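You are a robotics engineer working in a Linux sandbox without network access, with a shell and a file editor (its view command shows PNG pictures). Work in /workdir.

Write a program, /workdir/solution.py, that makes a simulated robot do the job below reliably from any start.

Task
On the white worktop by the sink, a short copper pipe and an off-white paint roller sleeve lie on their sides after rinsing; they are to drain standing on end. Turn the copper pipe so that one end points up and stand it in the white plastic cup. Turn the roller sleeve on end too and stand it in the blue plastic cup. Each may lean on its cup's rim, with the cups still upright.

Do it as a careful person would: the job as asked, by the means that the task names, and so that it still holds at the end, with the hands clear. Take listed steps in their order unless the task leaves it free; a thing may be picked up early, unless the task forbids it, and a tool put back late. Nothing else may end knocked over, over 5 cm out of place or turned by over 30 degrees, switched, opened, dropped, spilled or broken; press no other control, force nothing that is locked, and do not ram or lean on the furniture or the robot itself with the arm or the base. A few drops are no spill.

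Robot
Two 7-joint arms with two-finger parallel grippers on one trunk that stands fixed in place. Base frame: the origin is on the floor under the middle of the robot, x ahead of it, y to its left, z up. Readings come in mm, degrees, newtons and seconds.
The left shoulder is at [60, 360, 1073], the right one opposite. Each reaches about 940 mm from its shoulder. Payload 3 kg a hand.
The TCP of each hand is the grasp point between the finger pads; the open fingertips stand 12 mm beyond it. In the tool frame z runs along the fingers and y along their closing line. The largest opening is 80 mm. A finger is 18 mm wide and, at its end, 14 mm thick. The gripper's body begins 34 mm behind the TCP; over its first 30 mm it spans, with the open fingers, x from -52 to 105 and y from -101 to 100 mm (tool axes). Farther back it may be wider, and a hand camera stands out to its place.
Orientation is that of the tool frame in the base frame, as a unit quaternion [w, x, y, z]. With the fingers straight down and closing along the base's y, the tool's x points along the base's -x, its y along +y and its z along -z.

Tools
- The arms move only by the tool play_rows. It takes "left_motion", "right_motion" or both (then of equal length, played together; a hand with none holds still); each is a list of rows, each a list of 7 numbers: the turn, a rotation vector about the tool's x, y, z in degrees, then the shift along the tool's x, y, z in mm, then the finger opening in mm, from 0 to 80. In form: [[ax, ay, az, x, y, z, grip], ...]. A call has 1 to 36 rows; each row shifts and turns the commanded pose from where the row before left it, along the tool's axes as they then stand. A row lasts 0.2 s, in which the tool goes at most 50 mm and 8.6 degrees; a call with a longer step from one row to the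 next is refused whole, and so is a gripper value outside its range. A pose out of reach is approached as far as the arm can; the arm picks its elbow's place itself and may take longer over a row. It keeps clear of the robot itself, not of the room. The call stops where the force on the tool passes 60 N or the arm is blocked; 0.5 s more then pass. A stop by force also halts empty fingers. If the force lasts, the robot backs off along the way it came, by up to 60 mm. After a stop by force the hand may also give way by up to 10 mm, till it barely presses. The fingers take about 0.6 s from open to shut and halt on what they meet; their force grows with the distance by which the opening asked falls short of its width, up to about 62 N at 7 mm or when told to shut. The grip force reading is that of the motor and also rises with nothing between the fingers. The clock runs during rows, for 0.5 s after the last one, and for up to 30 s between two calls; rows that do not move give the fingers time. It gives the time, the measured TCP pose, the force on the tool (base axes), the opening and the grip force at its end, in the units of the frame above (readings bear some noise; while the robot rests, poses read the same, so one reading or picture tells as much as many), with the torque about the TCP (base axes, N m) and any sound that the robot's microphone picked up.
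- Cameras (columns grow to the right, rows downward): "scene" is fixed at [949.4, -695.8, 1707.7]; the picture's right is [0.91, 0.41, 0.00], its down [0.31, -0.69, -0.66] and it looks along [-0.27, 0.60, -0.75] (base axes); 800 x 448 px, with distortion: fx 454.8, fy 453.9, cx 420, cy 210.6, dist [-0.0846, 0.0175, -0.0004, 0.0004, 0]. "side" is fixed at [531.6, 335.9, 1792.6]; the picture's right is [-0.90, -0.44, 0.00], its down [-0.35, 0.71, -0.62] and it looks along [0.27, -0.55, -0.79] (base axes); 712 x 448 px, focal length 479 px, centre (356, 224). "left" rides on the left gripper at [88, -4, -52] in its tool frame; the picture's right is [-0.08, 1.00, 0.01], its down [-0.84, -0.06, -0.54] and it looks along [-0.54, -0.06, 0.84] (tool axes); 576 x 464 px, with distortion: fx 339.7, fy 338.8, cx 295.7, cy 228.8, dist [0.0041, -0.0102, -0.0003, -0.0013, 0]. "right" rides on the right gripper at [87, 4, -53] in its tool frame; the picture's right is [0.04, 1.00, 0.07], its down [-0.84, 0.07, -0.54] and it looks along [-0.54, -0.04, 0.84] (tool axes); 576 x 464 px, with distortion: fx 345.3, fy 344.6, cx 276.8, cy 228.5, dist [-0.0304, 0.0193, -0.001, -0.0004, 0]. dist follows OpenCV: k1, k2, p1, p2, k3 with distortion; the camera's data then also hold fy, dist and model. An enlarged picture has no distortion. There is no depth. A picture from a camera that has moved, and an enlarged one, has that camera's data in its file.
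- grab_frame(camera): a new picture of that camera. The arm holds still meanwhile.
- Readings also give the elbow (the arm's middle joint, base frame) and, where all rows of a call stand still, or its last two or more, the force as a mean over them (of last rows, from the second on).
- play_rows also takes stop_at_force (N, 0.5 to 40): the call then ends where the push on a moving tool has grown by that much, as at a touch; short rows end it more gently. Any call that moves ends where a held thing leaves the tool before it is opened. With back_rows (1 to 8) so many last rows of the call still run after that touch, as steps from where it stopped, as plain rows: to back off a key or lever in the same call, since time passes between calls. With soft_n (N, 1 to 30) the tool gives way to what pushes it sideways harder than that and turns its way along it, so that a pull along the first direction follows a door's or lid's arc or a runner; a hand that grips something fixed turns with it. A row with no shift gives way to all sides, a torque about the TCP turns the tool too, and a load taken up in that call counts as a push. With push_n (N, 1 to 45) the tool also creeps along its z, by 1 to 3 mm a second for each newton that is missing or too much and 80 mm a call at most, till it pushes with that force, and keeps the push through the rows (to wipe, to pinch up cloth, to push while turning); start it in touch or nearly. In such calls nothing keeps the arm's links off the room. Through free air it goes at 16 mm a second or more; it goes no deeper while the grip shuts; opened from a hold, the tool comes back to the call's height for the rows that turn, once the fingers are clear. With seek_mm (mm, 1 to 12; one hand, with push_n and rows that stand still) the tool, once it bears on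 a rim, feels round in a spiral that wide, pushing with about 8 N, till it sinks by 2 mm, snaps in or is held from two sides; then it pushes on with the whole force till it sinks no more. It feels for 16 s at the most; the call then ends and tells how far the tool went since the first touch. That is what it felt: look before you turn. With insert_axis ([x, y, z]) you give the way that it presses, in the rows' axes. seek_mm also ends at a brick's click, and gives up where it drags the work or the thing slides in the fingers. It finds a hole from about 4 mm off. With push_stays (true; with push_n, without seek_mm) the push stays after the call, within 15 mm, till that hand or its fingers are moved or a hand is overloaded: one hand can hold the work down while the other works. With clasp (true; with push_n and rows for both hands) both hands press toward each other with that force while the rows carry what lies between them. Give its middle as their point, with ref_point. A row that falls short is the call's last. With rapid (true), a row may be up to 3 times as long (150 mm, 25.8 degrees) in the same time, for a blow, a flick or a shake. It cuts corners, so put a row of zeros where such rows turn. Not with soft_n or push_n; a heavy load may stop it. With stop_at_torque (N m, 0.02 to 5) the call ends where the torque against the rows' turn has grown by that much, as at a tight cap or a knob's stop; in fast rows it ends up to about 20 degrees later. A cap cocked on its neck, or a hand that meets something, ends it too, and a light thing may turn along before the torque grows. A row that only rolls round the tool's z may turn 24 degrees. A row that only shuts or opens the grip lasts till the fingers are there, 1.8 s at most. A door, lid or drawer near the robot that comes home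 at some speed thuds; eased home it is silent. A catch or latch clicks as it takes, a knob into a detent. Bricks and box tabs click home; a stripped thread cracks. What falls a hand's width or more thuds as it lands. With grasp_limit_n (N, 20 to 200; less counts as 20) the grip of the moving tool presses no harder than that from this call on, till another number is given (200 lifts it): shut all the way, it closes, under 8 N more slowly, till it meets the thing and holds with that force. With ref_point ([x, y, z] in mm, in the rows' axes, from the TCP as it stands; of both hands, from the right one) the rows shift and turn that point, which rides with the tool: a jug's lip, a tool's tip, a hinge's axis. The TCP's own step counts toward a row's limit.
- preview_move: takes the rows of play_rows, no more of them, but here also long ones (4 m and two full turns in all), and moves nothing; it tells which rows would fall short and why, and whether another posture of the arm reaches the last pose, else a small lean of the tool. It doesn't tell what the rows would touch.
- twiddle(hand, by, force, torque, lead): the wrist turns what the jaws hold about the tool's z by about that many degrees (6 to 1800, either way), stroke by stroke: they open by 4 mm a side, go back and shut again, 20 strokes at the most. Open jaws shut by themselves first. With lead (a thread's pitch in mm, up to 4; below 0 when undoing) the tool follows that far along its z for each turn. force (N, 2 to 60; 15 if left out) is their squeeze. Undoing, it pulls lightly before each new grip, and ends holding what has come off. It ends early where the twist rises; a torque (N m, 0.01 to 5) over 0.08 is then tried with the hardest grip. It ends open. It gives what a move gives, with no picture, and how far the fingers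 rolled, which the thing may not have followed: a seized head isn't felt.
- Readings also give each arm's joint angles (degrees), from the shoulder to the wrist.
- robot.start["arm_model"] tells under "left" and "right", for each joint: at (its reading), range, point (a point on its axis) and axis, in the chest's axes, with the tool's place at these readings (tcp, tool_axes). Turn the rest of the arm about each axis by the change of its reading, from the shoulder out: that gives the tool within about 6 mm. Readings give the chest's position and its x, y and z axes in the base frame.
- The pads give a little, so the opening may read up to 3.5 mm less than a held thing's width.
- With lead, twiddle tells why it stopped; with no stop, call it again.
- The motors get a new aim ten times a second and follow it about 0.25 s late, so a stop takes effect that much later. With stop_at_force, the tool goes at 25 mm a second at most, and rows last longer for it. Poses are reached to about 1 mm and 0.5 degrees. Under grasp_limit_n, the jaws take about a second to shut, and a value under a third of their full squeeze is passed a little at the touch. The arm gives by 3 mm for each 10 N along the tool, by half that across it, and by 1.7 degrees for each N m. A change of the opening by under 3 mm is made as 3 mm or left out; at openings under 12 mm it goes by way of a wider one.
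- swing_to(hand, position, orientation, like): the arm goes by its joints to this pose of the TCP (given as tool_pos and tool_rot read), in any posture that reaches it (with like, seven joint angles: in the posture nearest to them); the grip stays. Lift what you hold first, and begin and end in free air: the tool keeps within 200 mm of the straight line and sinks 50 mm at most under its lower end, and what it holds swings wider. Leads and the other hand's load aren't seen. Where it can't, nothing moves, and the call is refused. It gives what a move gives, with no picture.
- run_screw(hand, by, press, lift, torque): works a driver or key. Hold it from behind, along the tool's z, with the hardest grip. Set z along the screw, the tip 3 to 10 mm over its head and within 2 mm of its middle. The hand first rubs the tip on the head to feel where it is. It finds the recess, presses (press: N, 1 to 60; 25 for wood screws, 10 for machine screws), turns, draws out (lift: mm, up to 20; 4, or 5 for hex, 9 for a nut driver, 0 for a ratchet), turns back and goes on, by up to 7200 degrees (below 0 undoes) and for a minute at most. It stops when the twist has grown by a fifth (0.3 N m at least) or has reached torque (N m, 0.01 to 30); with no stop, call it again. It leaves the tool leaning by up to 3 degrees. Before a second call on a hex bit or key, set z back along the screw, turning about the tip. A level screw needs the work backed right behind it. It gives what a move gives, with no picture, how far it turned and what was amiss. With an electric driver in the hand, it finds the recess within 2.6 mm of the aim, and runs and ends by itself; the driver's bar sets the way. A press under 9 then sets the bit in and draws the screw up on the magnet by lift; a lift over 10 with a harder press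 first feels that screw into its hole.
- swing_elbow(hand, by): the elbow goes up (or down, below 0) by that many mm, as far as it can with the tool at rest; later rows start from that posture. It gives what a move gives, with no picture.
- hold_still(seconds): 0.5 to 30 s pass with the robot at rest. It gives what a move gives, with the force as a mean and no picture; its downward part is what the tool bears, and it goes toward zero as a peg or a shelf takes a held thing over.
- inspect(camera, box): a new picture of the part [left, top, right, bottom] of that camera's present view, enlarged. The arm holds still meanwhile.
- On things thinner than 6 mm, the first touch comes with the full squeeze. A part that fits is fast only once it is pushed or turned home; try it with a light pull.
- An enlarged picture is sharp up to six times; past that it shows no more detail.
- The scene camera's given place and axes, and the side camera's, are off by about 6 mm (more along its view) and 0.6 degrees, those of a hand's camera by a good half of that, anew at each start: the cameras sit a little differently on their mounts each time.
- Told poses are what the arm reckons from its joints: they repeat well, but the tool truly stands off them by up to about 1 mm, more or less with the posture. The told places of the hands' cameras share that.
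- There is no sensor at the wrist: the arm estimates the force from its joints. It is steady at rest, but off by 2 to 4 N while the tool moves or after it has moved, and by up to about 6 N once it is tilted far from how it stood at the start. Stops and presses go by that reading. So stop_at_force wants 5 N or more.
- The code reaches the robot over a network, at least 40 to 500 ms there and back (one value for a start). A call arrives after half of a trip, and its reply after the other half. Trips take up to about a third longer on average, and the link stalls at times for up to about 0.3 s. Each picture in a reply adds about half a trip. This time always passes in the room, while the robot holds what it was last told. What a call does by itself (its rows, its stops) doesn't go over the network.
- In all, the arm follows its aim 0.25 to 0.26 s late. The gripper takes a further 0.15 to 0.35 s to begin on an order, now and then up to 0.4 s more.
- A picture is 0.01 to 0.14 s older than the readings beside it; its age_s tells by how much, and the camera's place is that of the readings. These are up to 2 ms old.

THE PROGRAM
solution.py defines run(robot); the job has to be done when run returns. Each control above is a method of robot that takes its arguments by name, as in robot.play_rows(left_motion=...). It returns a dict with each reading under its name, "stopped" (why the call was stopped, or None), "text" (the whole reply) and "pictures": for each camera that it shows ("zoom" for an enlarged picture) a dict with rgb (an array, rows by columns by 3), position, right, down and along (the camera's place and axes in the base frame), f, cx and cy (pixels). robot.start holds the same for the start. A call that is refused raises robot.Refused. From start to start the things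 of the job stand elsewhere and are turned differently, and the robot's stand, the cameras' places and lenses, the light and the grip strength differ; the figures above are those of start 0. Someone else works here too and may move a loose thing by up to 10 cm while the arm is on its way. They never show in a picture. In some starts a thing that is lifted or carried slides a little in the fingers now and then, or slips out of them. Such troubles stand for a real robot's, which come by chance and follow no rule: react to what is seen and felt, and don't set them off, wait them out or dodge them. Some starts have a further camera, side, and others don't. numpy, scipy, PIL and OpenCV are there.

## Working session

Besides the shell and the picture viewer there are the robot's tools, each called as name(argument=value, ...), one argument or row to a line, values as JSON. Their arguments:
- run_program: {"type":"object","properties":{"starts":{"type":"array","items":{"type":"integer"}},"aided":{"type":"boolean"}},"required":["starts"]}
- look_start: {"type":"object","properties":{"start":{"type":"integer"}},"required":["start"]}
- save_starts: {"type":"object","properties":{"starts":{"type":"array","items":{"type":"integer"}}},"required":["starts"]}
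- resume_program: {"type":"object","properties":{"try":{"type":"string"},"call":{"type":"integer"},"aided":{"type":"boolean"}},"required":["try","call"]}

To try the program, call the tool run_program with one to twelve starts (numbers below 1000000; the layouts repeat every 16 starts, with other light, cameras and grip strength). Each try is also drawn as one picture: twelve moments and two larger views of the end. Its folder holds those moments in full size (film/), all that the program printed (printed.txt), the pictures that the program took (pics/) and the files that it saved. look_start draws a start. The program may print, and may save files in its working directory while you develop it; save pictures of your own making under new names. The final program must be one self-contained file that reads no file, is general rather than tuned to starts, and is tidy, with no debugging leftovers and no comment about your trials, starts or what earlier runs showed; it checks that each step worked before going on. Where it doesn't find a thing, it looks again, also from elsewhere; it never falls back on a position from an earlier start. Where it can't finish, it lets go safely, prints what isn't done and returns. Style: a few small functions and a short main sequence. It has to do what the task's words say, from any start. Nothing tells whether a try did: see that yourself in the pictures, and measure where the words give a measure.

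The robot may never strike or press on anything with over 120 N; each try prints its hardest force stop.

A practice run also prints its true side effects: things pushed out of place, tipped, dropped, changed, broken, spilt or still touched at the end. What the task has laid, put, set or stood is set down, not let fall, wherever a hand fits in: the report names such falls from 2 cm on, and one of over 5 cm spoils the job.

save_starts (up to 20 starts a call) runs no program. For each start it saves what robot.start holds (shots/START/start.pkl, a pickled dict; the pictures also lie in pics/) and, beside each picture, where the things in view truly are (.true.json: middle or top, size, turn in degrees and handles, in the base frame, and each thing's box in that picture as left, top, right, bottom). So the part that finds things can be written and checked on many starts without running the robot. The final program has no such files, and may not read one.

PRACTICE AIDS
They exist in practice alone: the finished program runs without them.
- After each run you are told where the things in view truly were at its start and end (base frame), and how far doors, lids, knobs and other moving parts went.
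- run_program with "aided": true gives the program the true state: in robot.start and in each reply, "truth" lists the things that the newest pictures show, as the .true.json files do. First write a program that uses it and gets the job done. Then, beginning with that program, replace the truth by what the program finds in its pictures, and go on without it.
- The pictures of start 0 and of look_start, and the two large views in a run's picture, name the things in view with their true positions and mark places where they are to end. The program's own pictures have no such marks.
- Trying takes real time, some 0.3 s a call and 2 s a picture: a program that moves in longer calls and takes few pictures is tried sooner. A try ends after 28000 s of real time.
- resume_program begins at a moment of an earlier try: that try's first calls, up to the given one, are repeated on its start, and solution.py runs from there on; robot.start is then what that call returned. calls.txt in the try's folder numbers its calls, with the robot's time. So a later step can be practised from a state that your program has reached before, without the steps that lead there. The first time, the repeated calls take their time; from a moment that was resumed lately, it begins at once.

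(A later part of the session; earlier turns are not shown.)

```bash
cd /workdir && cat dev/c_cell.py
```

```text
# ---------------------------------------------------------------- what the robot knows

class Cell:
    """The robot, and what it knows of the worktop."""

    def __init__(self, robot):
        self.robot, self.readings = robot, dict(robot.start)
        self.arms = [Arm(side, self.readings) for side in ("left", "right")]
        self.fixed = [name for name in ("scene", "side") if name in robot.start["pictures"]]
        self.top = USUAL_WORKTOP
        self.middle = WORK_GUESSES[0]
        self.shapes = {kind: kind for kind in KINDS}   # with their sizes as measured
        self.things = {}      # by kind: where each was last seen
        self.sure = set()     # the kinds that the last look showed
        self.places = []      # where things have rested, so where there is worktop
        self.clutter = []     # places of other, coloured things
        self.sightings = []   # the fits that the cameras are adjusted by
        self.mounts = {}      # by camera: its mount's error
        self.swerves = cycle([(-28, 28), (0,), (-15, 50), (-50, 15)])   # sides to look from

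    def command(self, tool, **arguments):
        reply = getattr(self.robot, tool)(**arguments)
        self.readings.update(reply)
        for arm in self.arms:
            if arm.held and (arm.opening < 8 or "left the tool" in (reply["stopped"] or "")):
                name, arm.held, arm.load = arm.held.name, None, None
                raise Setback(f"the {name} slipped out of the fingers")
        return reply

    def view(self, name, picture=None):
        picture = picture or self.command("grab_frame", camera=name)["pictures"][name]
        centres, radii = zip(*(arm.body(arm.joints, arm.opening) for arm in self.arms))
        return View(name, picture, (np.hstack(centres)[0], np.hstack(radii)),
                    (*self.middle[:2], self.top), self.mounts.get(name, np.zeros(6)))

    def resting(self, kind):
        """The height of a thing's middle when it rests on the worktop."""
        return self.top + rest_height(self.shapes[kind])

    def rim(self, cup):
        return self.top + self.shapes[cup].length

    def others(self, *kinds):
        return [thing for kind, thing in self.things.items() if kind not in kinds]

    def views_of(self, views, *kinds):
        """The views with all but these kinds of thing blanked out."""
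        carried = [arm.carried for arm in self.arms if arm.held]
        return [view.without(self.others(*kinds) + carried) for view in views]

    def search(self, views, kind, centre, radius, slack):
        places = disc(centre, radius, 4, self.resting(kind))
        return find(self.views_of(views, kind), self.shapes[kind], places, slack)

    def locate(self, views, kind, anywhere):
        """Where the views show a thing: as before, in its cup, near by or, if asked, anywhere."""
        known, cup = self.things.get(kind), CUP_FOR.get(kind)
        fits = moved = []
        if known and not self.stands(kind):
            known = known._replace(centre=np.append(known.centre[:2], self.resting(kind)))
            fits = settle(self.views_of(views, kind), known, 5)
            if sum(fit.seen for fit in fits) > 0.4 and (support(fits) < 0.2 or not kind.upright):
                moved = self.search(views, kind, known.centre, 132, 5)
        if cup in self.things and support(fits) < 0.2:
            stub = find_in_cup(self.views_of(views, kind, cup), self.shapes[kind], self.things[cup])
            fits = stub or fits
        if anywhere and support(fits) < 0.2:
            moved = max(moved, self.search(views, kind, self.middle, WORK_RADIUS, 5), key=support)
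        if support(moved) > max(support(fits), 0) + 0.1:
            fits = moved
        if support(fits) > 0:
            return merge(fits)
        return known if support(fits, FAINT_MATCH) > 0.02 else None

    def update(self, views, anywhere):
        self.sure = set()
        for kind in KINDS:
            in_hand = any(arm.held == kind for arm in self.arms)
            thing = None if in_hand else self.locate(views, kind, anywhere)
            if thing:
                self.things[kind] = thing
                self.sure.add(kind)

    def look(self, arm):
        """Look with this hand and the fixed cameras, at what is held and at the worktop."""
        views = [self.view(name) for name in [arm.side] + self.fixed]
        if arm.held and spine(arm.carried)[-1, 2] > self.rim(CUP_FOR[arm.held]):
            arm.load = in_tool(find_in_hand(views[0], arm.carried, *arm.pose), *arm.pose)
        self.update(views, anywhere=False)

    def stands(self, rod):
        return rod in CUP_FOR and rod in self.things and self.things[rod].axis[2] > 0.5

    def posts(self, *but):
        """The obstacles on the worktop as upright posts: x, y, radius and height."""
        posts = [(x, y, 15, 35) for x, y, _ in self.clutter]
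        for thing in self.others(*but):
            points = spine(thing)
            radii = np.linspace(*thing.kind.radii, len(points))
            heights = points[:, 2] - self.top + radii * norm(thing.axis[:2])
            posts += zip(points[:, 0], points[:, 1], radii, heights)
        return posts


# ---------------------------------------------------------------- planning

Plan = namedtuple("Plan", "score arm joints position rotation")


def clearance(cell, centres, radii, posts):
    """For each set of balls, its least gap to the posts and, fingers apart, to the worktop."""
    heights = centres[..., 2] - cell.top
    unknown = np.clip(norm(centres[..., :2] - cell.middle[:2]) - WORK_RADIUS, 0, 100)
    gaps = (heights - radii - unknown)[:, 6:].min(1) + 5
    sets, balls = np.nonzero(heights - radii < 170)
    places, heights, radii = centres[sets, balls, :2], heights[sets, balls], radii[balls]
    nearest = np.full(len(sets), np.inf)
    for x, y, radius, height in posts:
        aside = np.maximum(np.hypot(places[:, 0] - x, places[:, 1] - y) - radius, 0)
        nearest = np.minimum(nearest, aside ** 2 + np.maximum(heights - height, 0) ** 2)
    np.minimum.at(gaps, sets, np.sqrt(nearest) - radii)
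    return gaps


def strain(arm, joints):
    """How awkward these postures are, reckoned like mm of lost clearance."""
    room = np.degrees(np.minimum(joints - arm.low, arm.high - joints).min(1))
    inward, _, swing, elbow, roll, _, _ = np.degrees(joints).T
    return (0.8 * np.maximum(20 - room, 0) + 0.2 * np.maximum(inward - 30, 0)
            + 0.012 * np.maximum(65 - elbow, 0) ** 2 + 0.3 * np.maximum(elbow - 145, 0)
            + 0.0015 * swing ** 2 + 0.04 * abs(roll)
            + sum(20 * (abs(joints - barred).max(1) < 0.25) for barred in arm.barred))


def plan_descents(cell, arm, positions, rotations, posts, height=HOVER, from_here=False):
    """For each tool pose, the best posture from which to go straight down to it."""
    seeds = np.radians([(-0.4 * swing, 45, swing, 70, 0, 60, roll)
                        for swing in (-45, 0, 45) for roll in (-160, -45, 70)])
    pose = np.repeat(np.arange(len(positions)), len(seeds))
    joints = np.tile(seeds, (len(positions), 1))
    joints[:, 0] += arm.mirror * arm.heading(positions[pose])
    if from_here:
        joints[:] = arm.joints
    scores = np.full(len(pose), np.inf)
    for rise, steps in zip(np.linspace(0, height, 4), (40, 8, 8, 8)):
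        joints, reached = arm.inverse(positions[pose] + rise * UP, rotations[pose], joints, steps)
        joints, pose, scores = joints[reached], pose[reached], scores[reached]
        if not len(pose):
            break
        gaps = clearance(cell, *arm.body(joints, OPENING), posts)
        room = np.minimum(gaps, 30) + 2 * np.minimum(gaps - 6, 0)
        scores = np.minimum(scores, room - strain(arm, joints))
    plans = [Plan(-np.inf, arm, None, *pair) for pair in zip(positions, rotations)]
    for i in scores.argsort():
        plans[pose[i]] = plans[pose[i]]._replace(score=scores[i], joints=joints[i])
    return plans


def best(plans):
    return max(plans, key=lambda plan: plan.score)


def still_holds(plan, update, slack):
    """Whether a plan's update is only a small correction, and as free of obstacles."""
    return (norm(update.position - plan.position) < slack
            and update.rotation[:, 1] @ plan.rotation[:, 1] > 0.98
            and update.score > min(plan.score, 10) - 12)


def finger_drop(rotation):
    """How far the fingertips' lowest edge lies under the TCP."""
    return 9 * abs(rotation[2, 0]) - 12 * rotation[2, 2]


def grasp_pose(cell, rod, tilt, inset):
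    """The tool on a lying rod, inset from its rear end, the fingers tilted toward its front."""
    sin, cos = np.sin(np.radians(tilt)), np.cos(np.radians(tilt))
    x, z = cos * rod.axis + sin * UP, sin * rod.axis - cos * UP
    rotation = np.stack([x, np.cross(z, x), z], 1)
    point = rod.centre - (rod.kind.length / 2 - inset) * rod.axis
    return np.append(point[:2], cell.top + finger_drop(rotation) + 2), rotation


def plan_grasps(cell, arm, kind, rods, tilt, inset, from_here=False):
    """The descent to the grasp, for each of these poses of a rod."""
    positions, rotations = zip(*(grasp_pose(cell, rod, tilt, inset) for rod in rods))
    return plan_descents(cell, arm, np.array(positions), np.array(rotations),
                         cell.posts(kind), from_here=from_here)


def plan_standing(cell, arm, rod, load, from_here=False):
    """The best way for this arm to stand a rod on its cup's floor, if it is held like that."""
    cup = CUP_FOR[rod]
    floor = np.append(cell.things[cup].centre[:2], cell.top + CUP_FLOOR)
    swerves = np.zeros(1) if from_here else np.radians(np.arange(-72, 73, 9))
    across = arm.pose[1][:, 1]
    heading = np.arctan2(-across[0], across[1]) if from_here else arm.heading(floor)
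    upright = Rotation.align_vectors([-UP, (0, 1, 0)], [load.axis, (0, 1, 0)], [100, 1])[0]
    rotations = turn(np.outer(heading + swerves, UP)) @ upright.as_matrix()
    plans = plan_descents(cell, arm, floor - rotations @ spine(load)[-1], rotations,
                          cell.posts(rod, cup), from_here=from_here)
    return best(plan._replace(score=plan.score - 3.5 * abs(swerve))
                for plan, swerve in zip(plans, swerves))


def choose_grasp(cell, kind):
    """The best grasp of a rod: its plan, its tilt and inset, and whether it leads to the cup."""
    rod = cell.things[kind]
    ends = [rod, rod._replace(axis=-rod.axis)]
    options = []
    for arm in cell.arms:
        for inset in {13, max(13, kind.length - 95)}:
            for tilt in (30, 35, 40, 45, 50):
                grasp = best(plan_grasps(cell, arm, kind, ends, tilt, inset))
                if grasp.score > -np.inf:
                    load = in_tool(rod, *grasp_pose(cell, rod, tilt, inset))
                    both = grasp.score, plan_standing(cell, arm, kind, load).score
                    score = min(both) + 0.2 * sum(both) - 0.7 * abs(tilt - 40) + 0.4 * inset
                    options.append((score, grasp, tilt, inset, True))
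        for inset in (13, kind.length / 2):
            for tilt in (-15, 0, 15, 30, 45):
                grasp = best(plan_grasps(cell, arm, kind, ends, tilt, inset))
                options.append((grasp.score - 20 + 0.05 * inset, grasp, tilt, inset, False))
    score, *choice = max(options, key=lambda option: option[0])
    if score < -45:
        raise Setback(f"no hand can get at the {kind.name}")
    return choice


def plan_laying(cell, arm):
    """Where to lay the held rod on free worktop, so that it can be taken to its cup from there."""
    kind, load = arm.held, arm.load
    spots = disc(cell.middle, 300, 30, cell.resting(kind))
    spots = spots[Delaunay(cell.places, qhull_options="QJ").find_simplex(spots[:, :2]) >= 0]
    spots = np.vstack([spots, [(*place, cell.resting(kind)) for place in cell.places]])
    room = np.min([norm(spots[:, :2] - post[:2]) - post[2] for post in cell.posts(kind)], 0)
    merit = np.minimum(room - 110, 0) - 0.03 * norm(spots - arm.carried.centre)
    chosen = np.repeat(merit.argsort()[-10:], 12)
    rods = [Thing(load.kind, spots[spot], level(i * np.pi / 6)) for i, spot in enumerate(chosen)]
    next_load = in_tool(rods[0], *grasp_pose(cell, rods[0], 40, 13))
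    onward = np.full(len(rods), -30.0)
    for taker in cell.arms:
        standing = plan_standing(cell, taker, kind, next_load).score
        taking = [plan.score for plan in plan_grasps(cell, taker, kind, rods, 40, 13)]
        taking = np.reshape(taking, (-1, 12))
        either_end = np.maximum(taking, np.roll(taking, 6, 1)).ravel()
        onward = np.maximum(onward, np.minimum(either_end, standing))
    tilt = min(np.degrees(np.arctan2(load.axis[2], load.axis[0])), 45)
    plans = plan_grasps(cell, arm, kind, rods, tilt, -spine(load)[0] @ load.axis)
    return best(plan._replace(score=plan.score + bonus)
                for plan, bonus in zip(plans, onward + merit[chosen]))


def plan_route(cell, arm, goal):
    """Postures by way of which the arm swings to a goal, with the tool high over the things."""
    fewest = int(abs(goal - arm.joints).max() / np.radians(50 if arm.held else 120)) + 1
    routes = []
    for legs in (fewest, fewest + 1, fewest + 4):
        for height in (170, 220, 270):
            stops = np.linspace(arm.joints, goal, legs + 1)
            positions, rotations, _, _ = arm.forward(stops)
            positions = np.linspace(positions[0], positions[-1], legs + 1)
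            positions[1:-1, 2] = np.maximum(positions[1:-1, 2], cell.top + height)
            stops, _ = arm.inverse(positions, rotations, stops, 10, turn_weight=0)
            path = np.linspace(stops[:-1], stops[1:], 12).reshape(-1, 7)
            gaps = clearance(cell, *arm.body(path, arm.opening, arm.load), cell.posts())
            if gaps.min() > min(gaps[0], gaps[-1], 20) - 3:
                score = min(gaps.min(), 40) + np.minimum(gaps, 45).mean() - height / 50 - legs
                routes.append((score, stops[1:]))
    if not routes:
        raise Setback(f"the {arm.side} arm has no free way")
    return max(routes, key=lambda route: route[0])[1]
```

```bash
cd /workdir && cat dev/d_job.py; echo ------; cat dev/z_debug.py; echo -----; cat dev/fault_cup.py dev/fault_drop.py dev/scale.py dev/rep.sh
```

```text
# ---------------------------------------------------------------- moving

REST = np.radians([-18, -35, 0, 135, 0, 80, 0])


def move(cell, arm, position, rotation, step=25, **options):
    """Take the tool straight to a pose, in steps of that many mm. True if it got there."""
    here, facing = arm.pose
    twist = Rotation.from_matrix(facing.T @ rotation).as_rotvec()
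    count = min(int(max(norm(position - here) / step, np.degrees(norm(twist)) / 5)) + 1, 36)
    rows = [[*np.degrees(twist) / count,
             *(position - here) @ facing @ turn(twist * i / count) / count,
             0 if arm.held else OPENING] for i in range(count)]
    motion = {f"{arm.side}_motion": np.array(rows).tolist()}
    stopped = cell.command("play_rows", **motion, **options)["stopped"]
    return not stopped and norm(arm.pose[0] - position) < 5


def set_fingers(cell, arm, opening):
    cell.command("play_rows", **{f"{arm.side}_motion": [[0, 0, 0, 0, 0, 0, opening]] * 3})


def lower(cell, arm, position, rotation, beyond):
    """Go down to a pose and a little beyond, until something is felt. Gives the height left."""
    for depth, step in ((min(beyond, -9), 5), (beyond, 1.2)):
        for _ in range(3):
            before = arm.pose[0][2]
            if move(cell, arm, position - depth * UP, rotation, step, stop_at_force=8):
                break
            if before - arm.pose[0][2] < 1.5:
                return arm.pose[0][2] - position[2]
    return arm.pose[0][2] - position[2]


def rise(cell, arm):
    """Take the hand straight up into free air."""
    position, rotation = arm.pose
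    lowest = spine(arm.carried)[:, 2].min() if arm.held else position[2]
    near = [height for x, y, _, height in cell.posts() if norm(position[:2] - (x, y)) < 30]
    lift = cell.top + HOVER + 15 + max(near, default=0) / 2 - lowest
    if lift > 5:
        move(cell, arm, position + lift * UP, rotation)


def swing_leg(cell, arm, joints):
    """Swing to a near posture, in two halves if the robot finds no way at one go."""
    [position], [rotation], _, _ = arm.forward(joints)
    orientation = np.roll(Rotation.from_matrix(rotation).as_quat(), 1)
    try:
        reply = cell.command("swing_to", hand=arm.side, position=position.tolist(),
                             orientation=orientation.tolist(), like=np.degrees(joints).tolist())
    except cell.robot.Refused:
        if abs(joints - arm.joints).max() < 0.2:
            raise
        swing_leg(cell, arm, (joints + arm.joints) / 2)
        swing_leg(cell, arm, joints)
    else:
        if reply["stopped"]:
            raise Setback(reply["stopped"])


def swing(cell, arm, goal):
    """Swing an arm to a posture, once the other one is at rest."""
    for other in cell.arms:
        if other is not arm and abs(other.joints - REST).max() > 0.2:
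            for joints in plan_route(cell, other, REST):
                swing_leg(cell, other, joints)
    arm.barred.append(goal)
    for joints in plan_route(cell, arm, goal):
        swing_leg(cell, arm, joints)
    arm.barred.pop()


# ---------------------------------------------------------------- the steps of the job

def rough_look(cell, views, middle, top):
    """Find the things near a guessed place. Gives the support, their middle and their height."""
    cell.middle, cell.top, cell.things, cell.sightings = middle, top, {}, []
    for view in views:
        view.balance((*middle[:2], top))
    for kind in KINDS:
        cell.shapes[kind] = kind
        fits = resize(cell.search(views, kind, middle, WORK_RADIUS, 20))
        if support(fits) > 0.1:
            cell.things[kind], cell.shapes[kind] = merge(fits), fits[0].thing.kind
            cell.sightings.append(fits)
    if cell.things:
        centres = np.array([thing.centre for thing in cell.others()])
        cell.middle = (centres.min(0) + centres.max(0)) / 2
        cell.top = adjust(cell.sightings, top, 100)[1]
    return sum(map(support, cell.sightings)), cell.middle, cell.top


def overviews(cell):
    """Views from the hands, held at new places high over the work, and from the fixed cameras."""
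    views, swerves = [], next(cell.swerves)
    reaches = [norm(cell.middle - arm.shoulder) for arm in cell.arms]
    for arm, reach in zip(cell.arms, reaches):
        for swerve in swerves if reach < min(reaches) + 250 else ():
            rotation = turn((arm.heading(cell.middle) + np.radians(swerve)) * UP) * (-1, 1, -1)
            way = (cell.middle + 170 * rotation[:, 0] - arm.shoulder)[:2]
            place = np.append(arm.shoulder[:2] + unit(way) * min(norm(way), 640), cell.top + 340)
            plan = plan_descents(cell, arm, place[None], rotation[None], [], 0)[0]
            if plan.score > -np.inf:
                swing(cell, arm, plan.joints)
                views.append(cell.view(arm.side))
    return views + [cell.view(name) for name in cell.fixed]


def survey(cell):
    """Find the things and the worktop's height, and adjust the cameras to each other."""
    views = [cell.view(name) for name in ["left", "right"] + cell.fixed]
    looks = [rough_look(cell, views, guess, USUAL_WORKTOP) for guess in WORK_GUESSES]
    _, cell.middle, cell.top = max(looks, key=lambda look: look[0])
    views += overviews(cell)
    rough_look(cell, views, cell.middle, cell.top)
    if len(cell.things) < 3:
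        raise Setback("too few things were found on the worktop")
    cell.mounts, cell.top = adjust(cell.sightings, cell.top, 100)
    cell.sure = set(cell.things)
    cell.places = [thing.centre[:2] for thing in cell.others()]
    spots = disc(cell.middle, 340, 20, cell.top + 20)
    votes = 0
    for view in cell.views_of(views):
        pixels = view.project(spots)
        votes += view.read(view.free, pixels) * ((norm(view.read(view.tint, pixels)) > 0.3) - 0.7)
    cell.clutter = spots[votes > 0]


def make_sure(cell, kinds):
    """Look again, from new places each time, unless the last look showed these things."""
    if not kinds <= cell.sure:
        cell.update(overviews(cell), anywhere=True)
    if not kinds <= cell.sure:
        raise Setback("not found: " + ", ".join(kind.name for kind in kinds - cell.sure))


def reach_for(cell, kind, plan, tilt, inset):
    """Go down over a rod, looking on the way. Gives the rod and the plan as last seen."""
    arm = plan.arm
    swing(cell, arm, plan.joints)
    for height in (HOVER, 38):
        move(cell, arm, plan.position + height * UP, plan.rotation)
        cell.look(arm)
        if kind not in cell.sure or cell.stands(kind):
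            raise Setback(f"the {kind.name} no longer lies where it did")
        rod = cell.things[kind]
        rod = rod._replace(axis=rod.axis * np.sign(rod.axis @ plan.rotation[:, 0]))
        before, [plan] = plan, plan_grasps(cell, arm, kind, [rod], tilt, inset, from_here=True)
        if not still_holds(before, plan, 15):
            raise Setback(f"the {kind.name}, or something beside it, has moved")
    return rod, plan


def pick_up(cell, kind):
    """Take a lying rod. Gives the arm, and whether the grasp is one that leads to the cup."""
    plan, tilt, inset, for_cup = choose_grasp(cell, kind)
    rod, (_, arm, joints, position, rotation) = reach_for(cell, kind, plan, tilt, inset)
    left_over = lower(cell, arm, position, rotation, 20)
    if left_over > 11:
        arm.barred.append(joints)
        raise Setback(f"the hand met something on its way down to the {kind.name}")
    cell.mounts, cell.top = adjust(cell.sightings, cell.top + left_over + 2, 0.3)
    rod = rod._replace(centre=np.append(rod.centre[:2], cell.resting(kind)))
    move(cell, arm, *grasp_pose(cell, rod, tilt, inset))
    set_fingers(cell, arm, 0)
    if not 0.9 < arm.opening / rod.kind.radii[0] < 2.3:
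        raise Setback(f"the fingers did not close on the {kind.name}")
    gripped = find_gripped(cell.view(arm.side), rod, *arm.pose, arm.opening)
    if norm(gripped.centre - rod.centre) > 15:
        raise Setback(f"the {kind.name} is not gripped at the intended place")
    arm.held, arm.load = kind, in_tool(gripped, *arm.pose)
    cell.places += list(spine(cell.things.pop(kind), 4)[:, :2])
    rise(cell, arm)
    cell.look(arm)
    return arm, for_cup


def let_go(cell, arm):
    """Open the fingers, go up and look at what was left."""
    cell.things[arm.held] = Thing(cell.shapes[arm.held], arm.carried.centre, -arm.carried.axis)
    arm.held = arm.load = None
    set_fingers(cell, arm, OPENING)
    rise(cell, arm)
    cell.look(arm)


def go_into_cup(cell, arm, plan):
    """Lower the held rod onto its cup's floor, looking on the way. True if it got there."""
    cup = CUP_FOR[arm.held]
    for height, slack in ((HOVER, 25), (cell.shapes[cup].length + 7, 25), (36, 12)):
        if height < HOVER:
            move(cell, arm, plan.position + height * UP, plan.rotation, 5, stop_at_force=10)
        cell.look(arm)
        before, plan = plan, plan_standing(cell, arm, arm.held, arm.load, from_here=True)
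        if not still_holds(before, plan, slack) or (height < cup.length and cup not in cell.sure):
            return False
        move(cell, arm, plan.position + height * UP, plan.rotation, 5)
    spare = plan.position[2] - finger_drop(plan.rotation) - (cell.rim(cup) + 2)
    return lower(cell, arm, plan.position, plan.rotation, min(spare, 6)) < 10


def put_in_cup(cell, arm):
    """Stand the held rod in its cup. False if that can't be done with this hold."""
    for _ in range(3):
        plan = plan_standing(cell, arm, arm.held, arm.load)
        if plan.score < -20:
            break
        swing(cell, arm, plan.joints)
        if go_into_cup(cell, arm, plan):
            let_go(cell, arm)
            return True
        arm.barred.append(plan.joints)
        rise(cell, arm)
    return False


def lay_down(cell, arm):
    """Lay the held rod on free worktop."""
    plan = plan_laying(cell, arm)
    if plan.score == -np.inf:
        raise Setback(f"there is no place to lay the {arm.held.name}")
    swing(cell, arm, plan.joints)
    lower(cell, arm, plan.position, plan.rotation, 6)
    let_go(cell, arm)


def stand_in_cup(cell, rod):
    """Go on until the rod is seen to stand in its cup."""
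    for _ in range(4):
        make_sure(cell, {rod, CUP_FOR[rod]})
        if cell.stands(rod):
            return
        arm, for_cup = pick_up(cell, rod)
        if not (for_cup and put_in_cup(cell, arm)):
            lay_down(cell, arm)
    raise Setback(f"no hold on the {rod.name} led to its cup")


def clear_hands(cell):
    """Lay down what the hands hold and take them up into free air."""
    for arm in cell.arms:
        if not arm.held and arm.opening < OPENING - 5:
            set_fingers(cell, arm, OPENING)
        rise(cell, arm)
        if arm.held:
            lay_down(cell, arm)


def withdraw(cell):
    """Bring both arms to rest; a rod that is still held is first set down where it is."""
    for arm in cell.arms:
        if arm.held:
            position, rotation = arm.pose
            height = spine(arm.carried)[:, 2].min() - cell.top
            lower(cell, arm, position - height * UP, rotation, 5)
            let_go(cell, arm)
    swing(cell, cell.arms[0], REST)


def persist(step, cell, *arguments):
    """Repeat a step, with free hands and after a new look, until it works. False if it won't."""
    for count in range(TRIES):
        try:
            if count:
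                clear_hands(cell)
                cell.look(min(cell.arms, key=lambda arm: norm(arm.pose[0] - cell.middle)))
            step(cell, *arguments)
            return True
        except (Setback, cell.robot.Refused) as why:
            print(f"Setback: {why}")
    return False


def run(robot):
    cell = Cell(robot)
    persist(survey, cell)
    stood = [rod for rod in CUP_FOR if persist(stand_in_cup, cell, rod)]
    cell.sure.clear()   # so that both are checked by a new look from above
    stood = [rod for rod in stood if persist(stand_in_cup, cell, rod)]
    persist(withdraw, cell)
    for rod, cup in CUP_FOR.items():
        if rod in stood:
            print(f"Done: the {rod.name} stands in the {cup.name}.")
        else:
            print(f"Not done: the {rod.name} is not seen to stand in the {cup.name}.")
------


# ---- debug wrapper (development only)
import pickle, time, sys, traceback
_run = run
_N = {'copper ferrule pipe': PIPE, 'mini roller sleeve': SLEEVE, 'white mixing cup': WHITE_CUP, 'blue mixing cup': BLUE_CUP, 'open soap paste tin': TIN}
def run(robot):
    import contextlib
    np.set_printoptions(precision=1, suppress=True, linewidth=200)
    truth = {}; log = []
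    if NO_SIDE: robot.start['pictures'].pop('side', None)
    def note(r):
        tr = r.get('truth') or []
        for t in (tr['things'] if isinstance(tr, dict) else tr):
            if t['name'] in _N: truth[_N[t['name']]] = t
    note(robot.start)
    oc = Cell.command
    def command(self, tool, **k):
        r = oc(self, tool, **k); note(r)
        if r['stopped'] and 'as much as' not in r['stopped']: print('  STOP', r['stopped'])
        for l in r['text'].split('\n'):
            if not l.startswith(('left', 'right', 'chest', 't:', 'taken', 'stopped')): print('  TEXT', l)
        return r
    Cell.command = command
    def report(cell, tag):
        o = []
        for k, t in cell.things.items():
            o.append(k.name[:2] + ('' if k in cell.sure else '?') + ('^' if cell.stands(k) else '') + (' %.0f' % norm((t.centre - truth[k]['centre'])[:2]) if k in truth else ' %.0f,%.0f' % tuple(t.centre[:2])))
        for a in cell.arms:
            if a.held:
                c = a.carried; s = 'held (%.0f,%.0f) %.0fdeg sq%.2f' % (a.load.centre[0], a.load.centre[2], np.degrees(np.arctan2(a.load.axis[2], a.load.axis[0])), a.load.kind.squash)
                if a.held in truth:
                    t = truth[a.held]; s += ' err %.1f tilt %.0f/%.0f' % (norm(c.centre - t['centre']), np.degrees(np.arcsin(min(1, abs(c.axis[2])))), t['tilt'])
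                o.append(s)
        print('  ', tag, cell.readings['t'], ' | '.join(o))
    ou = Cell.update
    def update(self, views, anywhere):
        before = {k.name: (t.centre, t.axis) for k, t in self.things.items()}
        ou(self, views, anywhere); report(self, 'look%d' % len(log))
        log.append(dict(pics=[(v.name, {**v.picture, 'rgb': cv2.imencode('.png', v.picture['rgb'])[1]}) for v in views], truth={k.name: t for k, t in truth.items()}, before=before,
            after={k.name: (t.centre, t.axis) for k, t in self.things.items()}, top=self.top, shapes={k.name: tuple(s) for k, s in self.shapes.items()}, middle=self.middle, mounts=self.mounts, clutter=self.clutter, places=self.places,
            loads=[a.held and (a.held.name, a.load.kind.squash, a.load.centre, a.load.axis) for a in self.arms],
            state={k: v for k, v in self.readings.items() if k not in ('pictures', 'truth')}))
    Cell.update = update
    g = globals()
    def wrap(name, show):
        f = g[name]
        def w(*a, **k):
            t0 = time.process_time(); r = f(*a, **k); s = show(r, *a)
            if s: print(' ', name, s, '(%.0fs)' % (time.process_time() - t0))
            return r
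        g[name] = w
    hands = []
    def keep(name):
        f = g[name]
        def w(view, rod, p, r, *more):
            out = f(view, rod, p, r, *more); t = lambda x: (x.kind.name, x.kind.squash, x.centre, x.axis)
            hands.append(dict(what=name, look=len(log), rod=t(rod), out=t(out), pose=(p, r), truth={k.name: t for k, t in truth.items()},
                pic=name == 'find_gripped' and (view.name, {**view.picture, 'rgb': cv2.imencode('.png', view.picture['rgb'])[1]})))
            return out
        g[name] = w
    keep('find_gripped'); keep('find_in_hand')
    true_top = lambda: truth[BLUE_CUP]['foot_top_z'][0] if BLUE_CUP in truth else 0
    wrap('choose_grasp', lambda r, c, k: f'{k.name} {r[0].arm.side} {r[0].score:.0f} {r[1:]} {np.degrees(r[0].joints).round()}')
    wrap('go_into_cup', lambda r, c, a, p: f'{r} score {p.score:.0f} {np.degrees(p.joints).round()}')
    wrap('plan_laying', lambda r, *a: f'{r.score:.0f} {r.position}')
    wrap('lower', lambda r, c, *a: f'{r:.1f} top {c.top - true_top():.1f}')
    wrap('rough_look', lambda r, c, *a: report(c, 'rough') or f'top {c.top - true_top():.1f} ' + str([round(float(s.length / k.length), 2) for k, s in c.shapes.items()]))
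    with open('out.txt', 'w') as f, contextlib.redirect_stdout(f):
        try: _run(robot)
        except Exception: print('CRASH', traceback.format_exc()[-1200:])
        print('cpu', round(time.process_time()))
    pickle.dump((robot.start, log), open('log.pkl', 'wb')); pickle.dump(hands, open('hands.pkl', 'wb'))
-----
_put = put_in_cup; _once = set()
def put_in_cup(cell, arm):
    cup = CUP_FOR[arm.held]
    if cup not in _once:
        _once.add(cup); h = 1000 * cell.top % 6.283
        cell.things[cup] = cell.things[cup]._replace(centre=cell.things[cup].centre + (35 + 100 * cell.top % 60) * level(np.pi / 2 + h / 2)); print('FAULT cup %.0f mm %.0f deg' % (35 + 100 * cell.top % 60, 90 + np.degrees(h / 2)))
    return _put(cell, arm)
_leg = swing_leg; _count = {}
def swing_leg(cell, arm, joints):
    _leg(cell, arm, joints)
    if arm.held:
        _count[arm.held] = _count.get(arm.held, 0) + 1
        if _count[arm.held] == 1:
            print('FAULT drop', arm.carried.centre, arm.carried.axis); held = arm.held; arm.held = None; set_fingers(cell, arm, 40); arm.held = held; set_fingers(cell, arm, 0)
import re,sys
k=float(sys.argv[1]); s=open('/workdir/solution.py').read()
s=re.sub(r'= Kind\(("[a-z ]+"), (\d+), \(([\d.]+), ([\d.]+)\)',lambda m:f'= Kind({m[1]}, {k*float(m[2])}, ({k*float(m[3])}, {k*float(m[4])})',s)
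open('/workdir/solution.py','w').write(s)
#!/bin/bash
# compact report of a batch of runs
cd /workdir
for d in runs/$1_*; do python3 - $d <<'PY'
import sys,re
L=open(sys.argv[1]+'/out.txt').read().split('\n'); o=[]; errs=[]; herr=[]
for l in L:
    w=l.split()
    if not w: continue
    if w[0].startswith('look'):
        errs+=[(int(b),a,w[0]) for a,b in re.findall(r'(\b[a-z]{2}\^?) (\d+)(?= \||$)',l) if a!='so']
        herr+=[float(x) for x in re.findall(r'err ([\d.]+)',l)]
    elif w[0]=='choose_grasp': o.append(f'G:{w[1][0]}{w[3][0]}{w[4]}{w[5]}{w[7][0]}]')
    elif w[0]=='lower': o.append('v'+w[1])
    elif w[0]=='go_into_cup': o.append('IN' if w[1]=='True' else 'notIN')
    elif w[0]=='plan_laying': o.append('LAY'+w[1])
    elif w[0]=='Done:': o.append('DONE')
    elif w[0] not in('rough','rough_look'): o.append('<'+' '.join(w).replace('Setback: the ','').replace('copper ','').replace('roller ','')[:70]+'>')
print(sys.argv[1][9:],' '.join(o)[:900],'| maxerr',max(errs,default=''),'held',max(herr,default=''))
PY
done
```

```bash
cd /workdir && cat runs/018_start36/out.txt | cut -c1-220 | head -120
```

```text
   rough 0.0 bl? 10 | so? 9 | wh? 10 | co? 6 | ro? 5
  rough_look top -1.3 [1.08, 1.08, 1.08, 1.08, 1.08] (8s)
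   rough 0.0 wh? 10 | co? 6
  rough_look top -2.1 [1.0, 1.0, 1.08, 1.08, 1.0] (4s)
   rough 0.0 
  rough_look top -18.0 [1.0, 1.0, 1.0, 1.0, 1.0] (5s)
   rough 32.4 bl? 4 | so? 2 | wh? 5 | co? 4 | ro? 3
  rough_look top 1.8 [1.05, 1.08, 1.07, 1.07, 1.07] (29s)
  choose_grasp copper pipe right 23 [30, 19.0, True] [ 33.  17.  -5. 101. -31.  67. -72.] (2s)
   look0 65.6 bl 0 | so 1 | wh 1 | co 1 | ro 1
   look1 68.2 bl 0 | so 1 | wh 1 | co 2 | ro? 1
  lower -3.2 top 1.8 (0s)
   look2 80.2 bl 0 | so 1 | wh 1 | ro 3 | held (38,25) 30deg sq1.04 err 2.1 tilt 0/0
FAULT cup 37 mm 228 deg
   look3 86.7 bl 1 | so 2 | wh? 38 | ro? 3 | held (38,25) 30deg sq1.04 err 2.5 tilt 89/90
   look4 90.7 bl 1 | so 1 | wh? 38 | ro? 3 | held (38,25) 30deg sq1.04 err 1.8 tilt 90/90
   look5 94.8 bl 1 | so 0 | wh? 40 | ro? 3 | held (38,25) 30deg sq1.04 err 2.1 tilt 90/90
  go_into_cup False score 25 [  7.  19.  -1.  99.  77.  24. -91.] (4s)
   look6 98.7 bl? 1 | so 1 | wh? 41 | ro? 3 | held (38,25) 30deg sq1.04 err 1.9 tilt 90/90
   look7 103.0 bl? 1 | so 1 | wh? 41 | ro? 3 | held (38,25) 30deg sq1.04 err 2.1 tilt 90/90
   look8 107.0 bl 1 | so 0 | wh? 54 | ro? 3 | held (38,25) 30deg sq1.04 err 2.3 tilt 90/90
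  go_into_cup False score 24 [ -3.  19.  13. 100.  73.  10. -84.] (4s)
   look9 111.0 bl 0 | so 4 | wh? 54 | ro? 3 | held (34,22) 29deg sq1.04 err 4.0 tilt 89/90
   look10 115.6 bl 1 | so 5 | wh? 54 | ro? 3 | held (34,22) 29deg sq1.04 err 3.9 tilt 90/91
   look11 120.3 bl 1 | so 8 | wh? 54 | ro? 3 | held (34,22) 29deg sq1.04 err 4.1 tilt 90/91
  go_into_cup False score 24 [  1.  22.  -2.  93.  72.  46. -97.] (4s)
  plan_laying 46 [ 696.8 -156.   935.5] (2s)
  lower -0.6 top 0.6 (0s)
   look12 141.2 bl 1 | so? 8 | wh 1 | ro 1 | co 1
  choose_grasp copper pipe right 25 [40, 19.0, True] [ 21.   4. -13. 124.  56.  39.  87.] (2s)
   look13 149.9 bl 0 | so 0 | wh 2 | ro 3 | co 1
   look14 152.7 bl 0 | so 0 | wh 2 | ro 1 | co 1
  lower -2.4 top 0.6 (0s)
   look15 164.5 bl 0 | so 1 | wh 2 | ro 4 | held (29,29) 40deg sq1.04 err 1.5 tilt 0/0
   look16 170.5 bl 0 | so? 1 | wh 2 | ro 1 | held (29,29) 40deg sq1.04 err 2.2 tilt 90/90
   look17 174.8 bl? 0 | so? 1 | wh 2 | ro? 1 | held (29,29) 40deg sq1.04 err 2.2 tilt 89/90
   look18 179.4 bl? 0 | so? 1 | wh 2 | ro? 1 | held (29,29) 40deg sq1.04 err 1.8 tilt 90/90
  lower 0.2 top 0.2 (0s)
  go_into_cup True score 30 [11. 25. -3. 95.  2.  9. -1.] (4s)
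   look19 191.1 bl? 0 | so? 1 | wh 2 | ro? 1 | co^ 3
   look20 203.0 bl 1 | so 1 | wh 0 | ro 1 | co^ 2
  choose_grasp roller sleeve left 28 [35, 13, True] [ 13.  19.  10. 104.  38.  43.  99.] (2s)
   look21 213.3 bl 1 | so 0 | wh 1 | ro 2 | co^ 4
   look22 215.6 bl 0 | so 2 | wh 1 | ro 2 | co^ 4
  lower -2.1 top 0.2 (0s)
   look23 228.1 bl 0 | so 1 | wh 1 | co^ 4 | held (30,23) 34deg sq0.71 err 1.9 tilt 1/1
FAULT cup 48 mm 147 deg
   look24 234.4 bl 1 | so 1 | wh 1 | co^ 3 | held (30,23) 34deg sq0.71 err 2.0 tilt 90/91
  go_into_cup False score 29 [ 32.  32.  -6.  90.  12.   2. -10.] (2s)
   look25 238.3 bl 0 | so 0 | wh 2 | co^ 4 | held (30,23) 34deg sq0.71 err 2.1 tilt 90/91
   look26 242.6 bl 0 | so 1 | wh 2 | co^ 4 | held (30,23) 34deg sq0.71 err 2.3 tilt 90/91
   look27 247.2 bl 2 | so? 1 | wh 1 | co^ 2 | held (30,23) 34deg sq0.71 err 1.9 tilt 90/91
  lower 1.2 top 0.1 (0s)
  go_into_cup True score 30 [30. 42. -4. 74.  7.  9. -5.] (4s)
   look28 258.9 bl 1 | so 0 | wh 2 | co^ 2 | ro^ 1
   look29 274.0 bl 1 | so 2 | wh 1 | co^ 1 | ro^ 1
Done: the copper pipe stands in the white cup.
Done: the roller sleeve stands in the blue cup.
cpu 99
```

```bash
cd /workdir && cat dev/logs.py dev/show.py dev/ed.py && python3 dev/show.py 018_start36 3 4 5
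```

```text
import pickle,glob,time,sys,os
sys.path.insert(0,'/workdir/dev')
for f in ('a_base','b_see','c_cell','d_job'): exec(open(f'/workdir/dev/{f}.py').read())
np.set_printoptions(precision=2, suppress=True, linewidth=190)
BY={k.name:k for k in KINDS}
class Fake:
    Refused=Exception
    def __init__(s,start): s.start=start
def open_log(d):
    start,log=pickle.load(open(f'/workdir/runs/{d}/log.pkl','rb')); return Cell(Fake(start)),log
def restore(cell,e,which='before'):
    cell.readings.update(e['state']); cell.top=e['top']; cell.middle=e['middle']; cell.mounts=e['mounts']; cell.clutter=e['clutter']; cell.places=e['places']
    cell.shapes.update({BY[n]:Kind(*s) for n,s in e.get('shapes',{}).items()})
    cell.things={BY[n]:Thing(cell.shapes[BY[n]],*v) for n,v in e[which].items()}
    for k in CUP_FOR:
        if cell.stands(k) and cell.things[k].centre[2]>cell.top+75: cell.things[k]=cell.things[k]._replace(kind=k._replace(length=k.length-66,stub=True))
    for a,l in zip(cell.arms,e['loads']):
        a.held=l and BY[l[0]]; a.load=l and Thing(BY[l[0]]._replace(squash=l[1]),l[2],l[3])
    return [cell.view(n,{**p,'rgb':cv2.imdecode(p['rgb'],1)}) for n,p in e['pics']]
def draw(view,things,scale=1,shade=True,cols=((0,0,255),)):
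    im=view.picture['rgb'][:,:,::-1].copy()
    if shade: im[view.free==0]=(im[view.free==0]*0.7).astype(np.uint8)
    im=cv2.resize(im,None,fx=scale,fy=scale)
    for i,t in enumerate(things):
        m,_=view.outline(t.kind,t.centre[None],t.axis[None])
        for p in m[0]:
            if abs(p).max()<5000: cv2.circle(im,(p*scale).astype(int).tolist(),1,cols[i%len(cols)],-1)
    return im
def sheet(ims,n,name='a'):
    ims=list(ims); h=max(i.shape[0] for i in ims); w=max(i.shape[1] for i in ims)
    ims=[cv2.copyMakeBorder(i,0,h-i.shape[0],0,w-i.shape[1],0) for i in ims]
    while len(ims)%n: ims.append(ims[0]*0)
    cv2.imwrite(f'/workdir/pics/{name}.png',np.vstack([np.hstack(ims[i:i+n]) for i in range(0,len(ims),n)]))
def label(im,s): cv2.putText(im,str(s),(5,20),0,.6,(0,0,255),2); return im
# usage: show.py run look look ...
exec(open('/workdir/dev/logs.py').read())
cell,log=open_log(sys.argv[1]); ims=[]
for i in map(int,sys.argv[2:]):
    v=restore(cell,log[i],'after')
    ims+=[label(draw(w,cell.others()+[a.carried for a in cell.arms if a.held]),f'{i} {w.name}') for w in v]
sheet(ims,len(v) if len(v)<4 else 3)
def sub(path, old, new):
    s=open(path).read(); assert s.count(old)==1, (path, old, s.count(old)); open(path,'w').write(s.replace(old,new))
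A,B,C,D,Z=['/workdir/dev/'+n+'.py' for n in ('a_base','b_see','c_cell','d_job','z_debug')]
def between(path,a,b,new):
    s=open(path).read(); i=s.index(a); j=s.index(b,i) if b else len(s); open(path,'w').write(s[:i]+new+s[j:])
```

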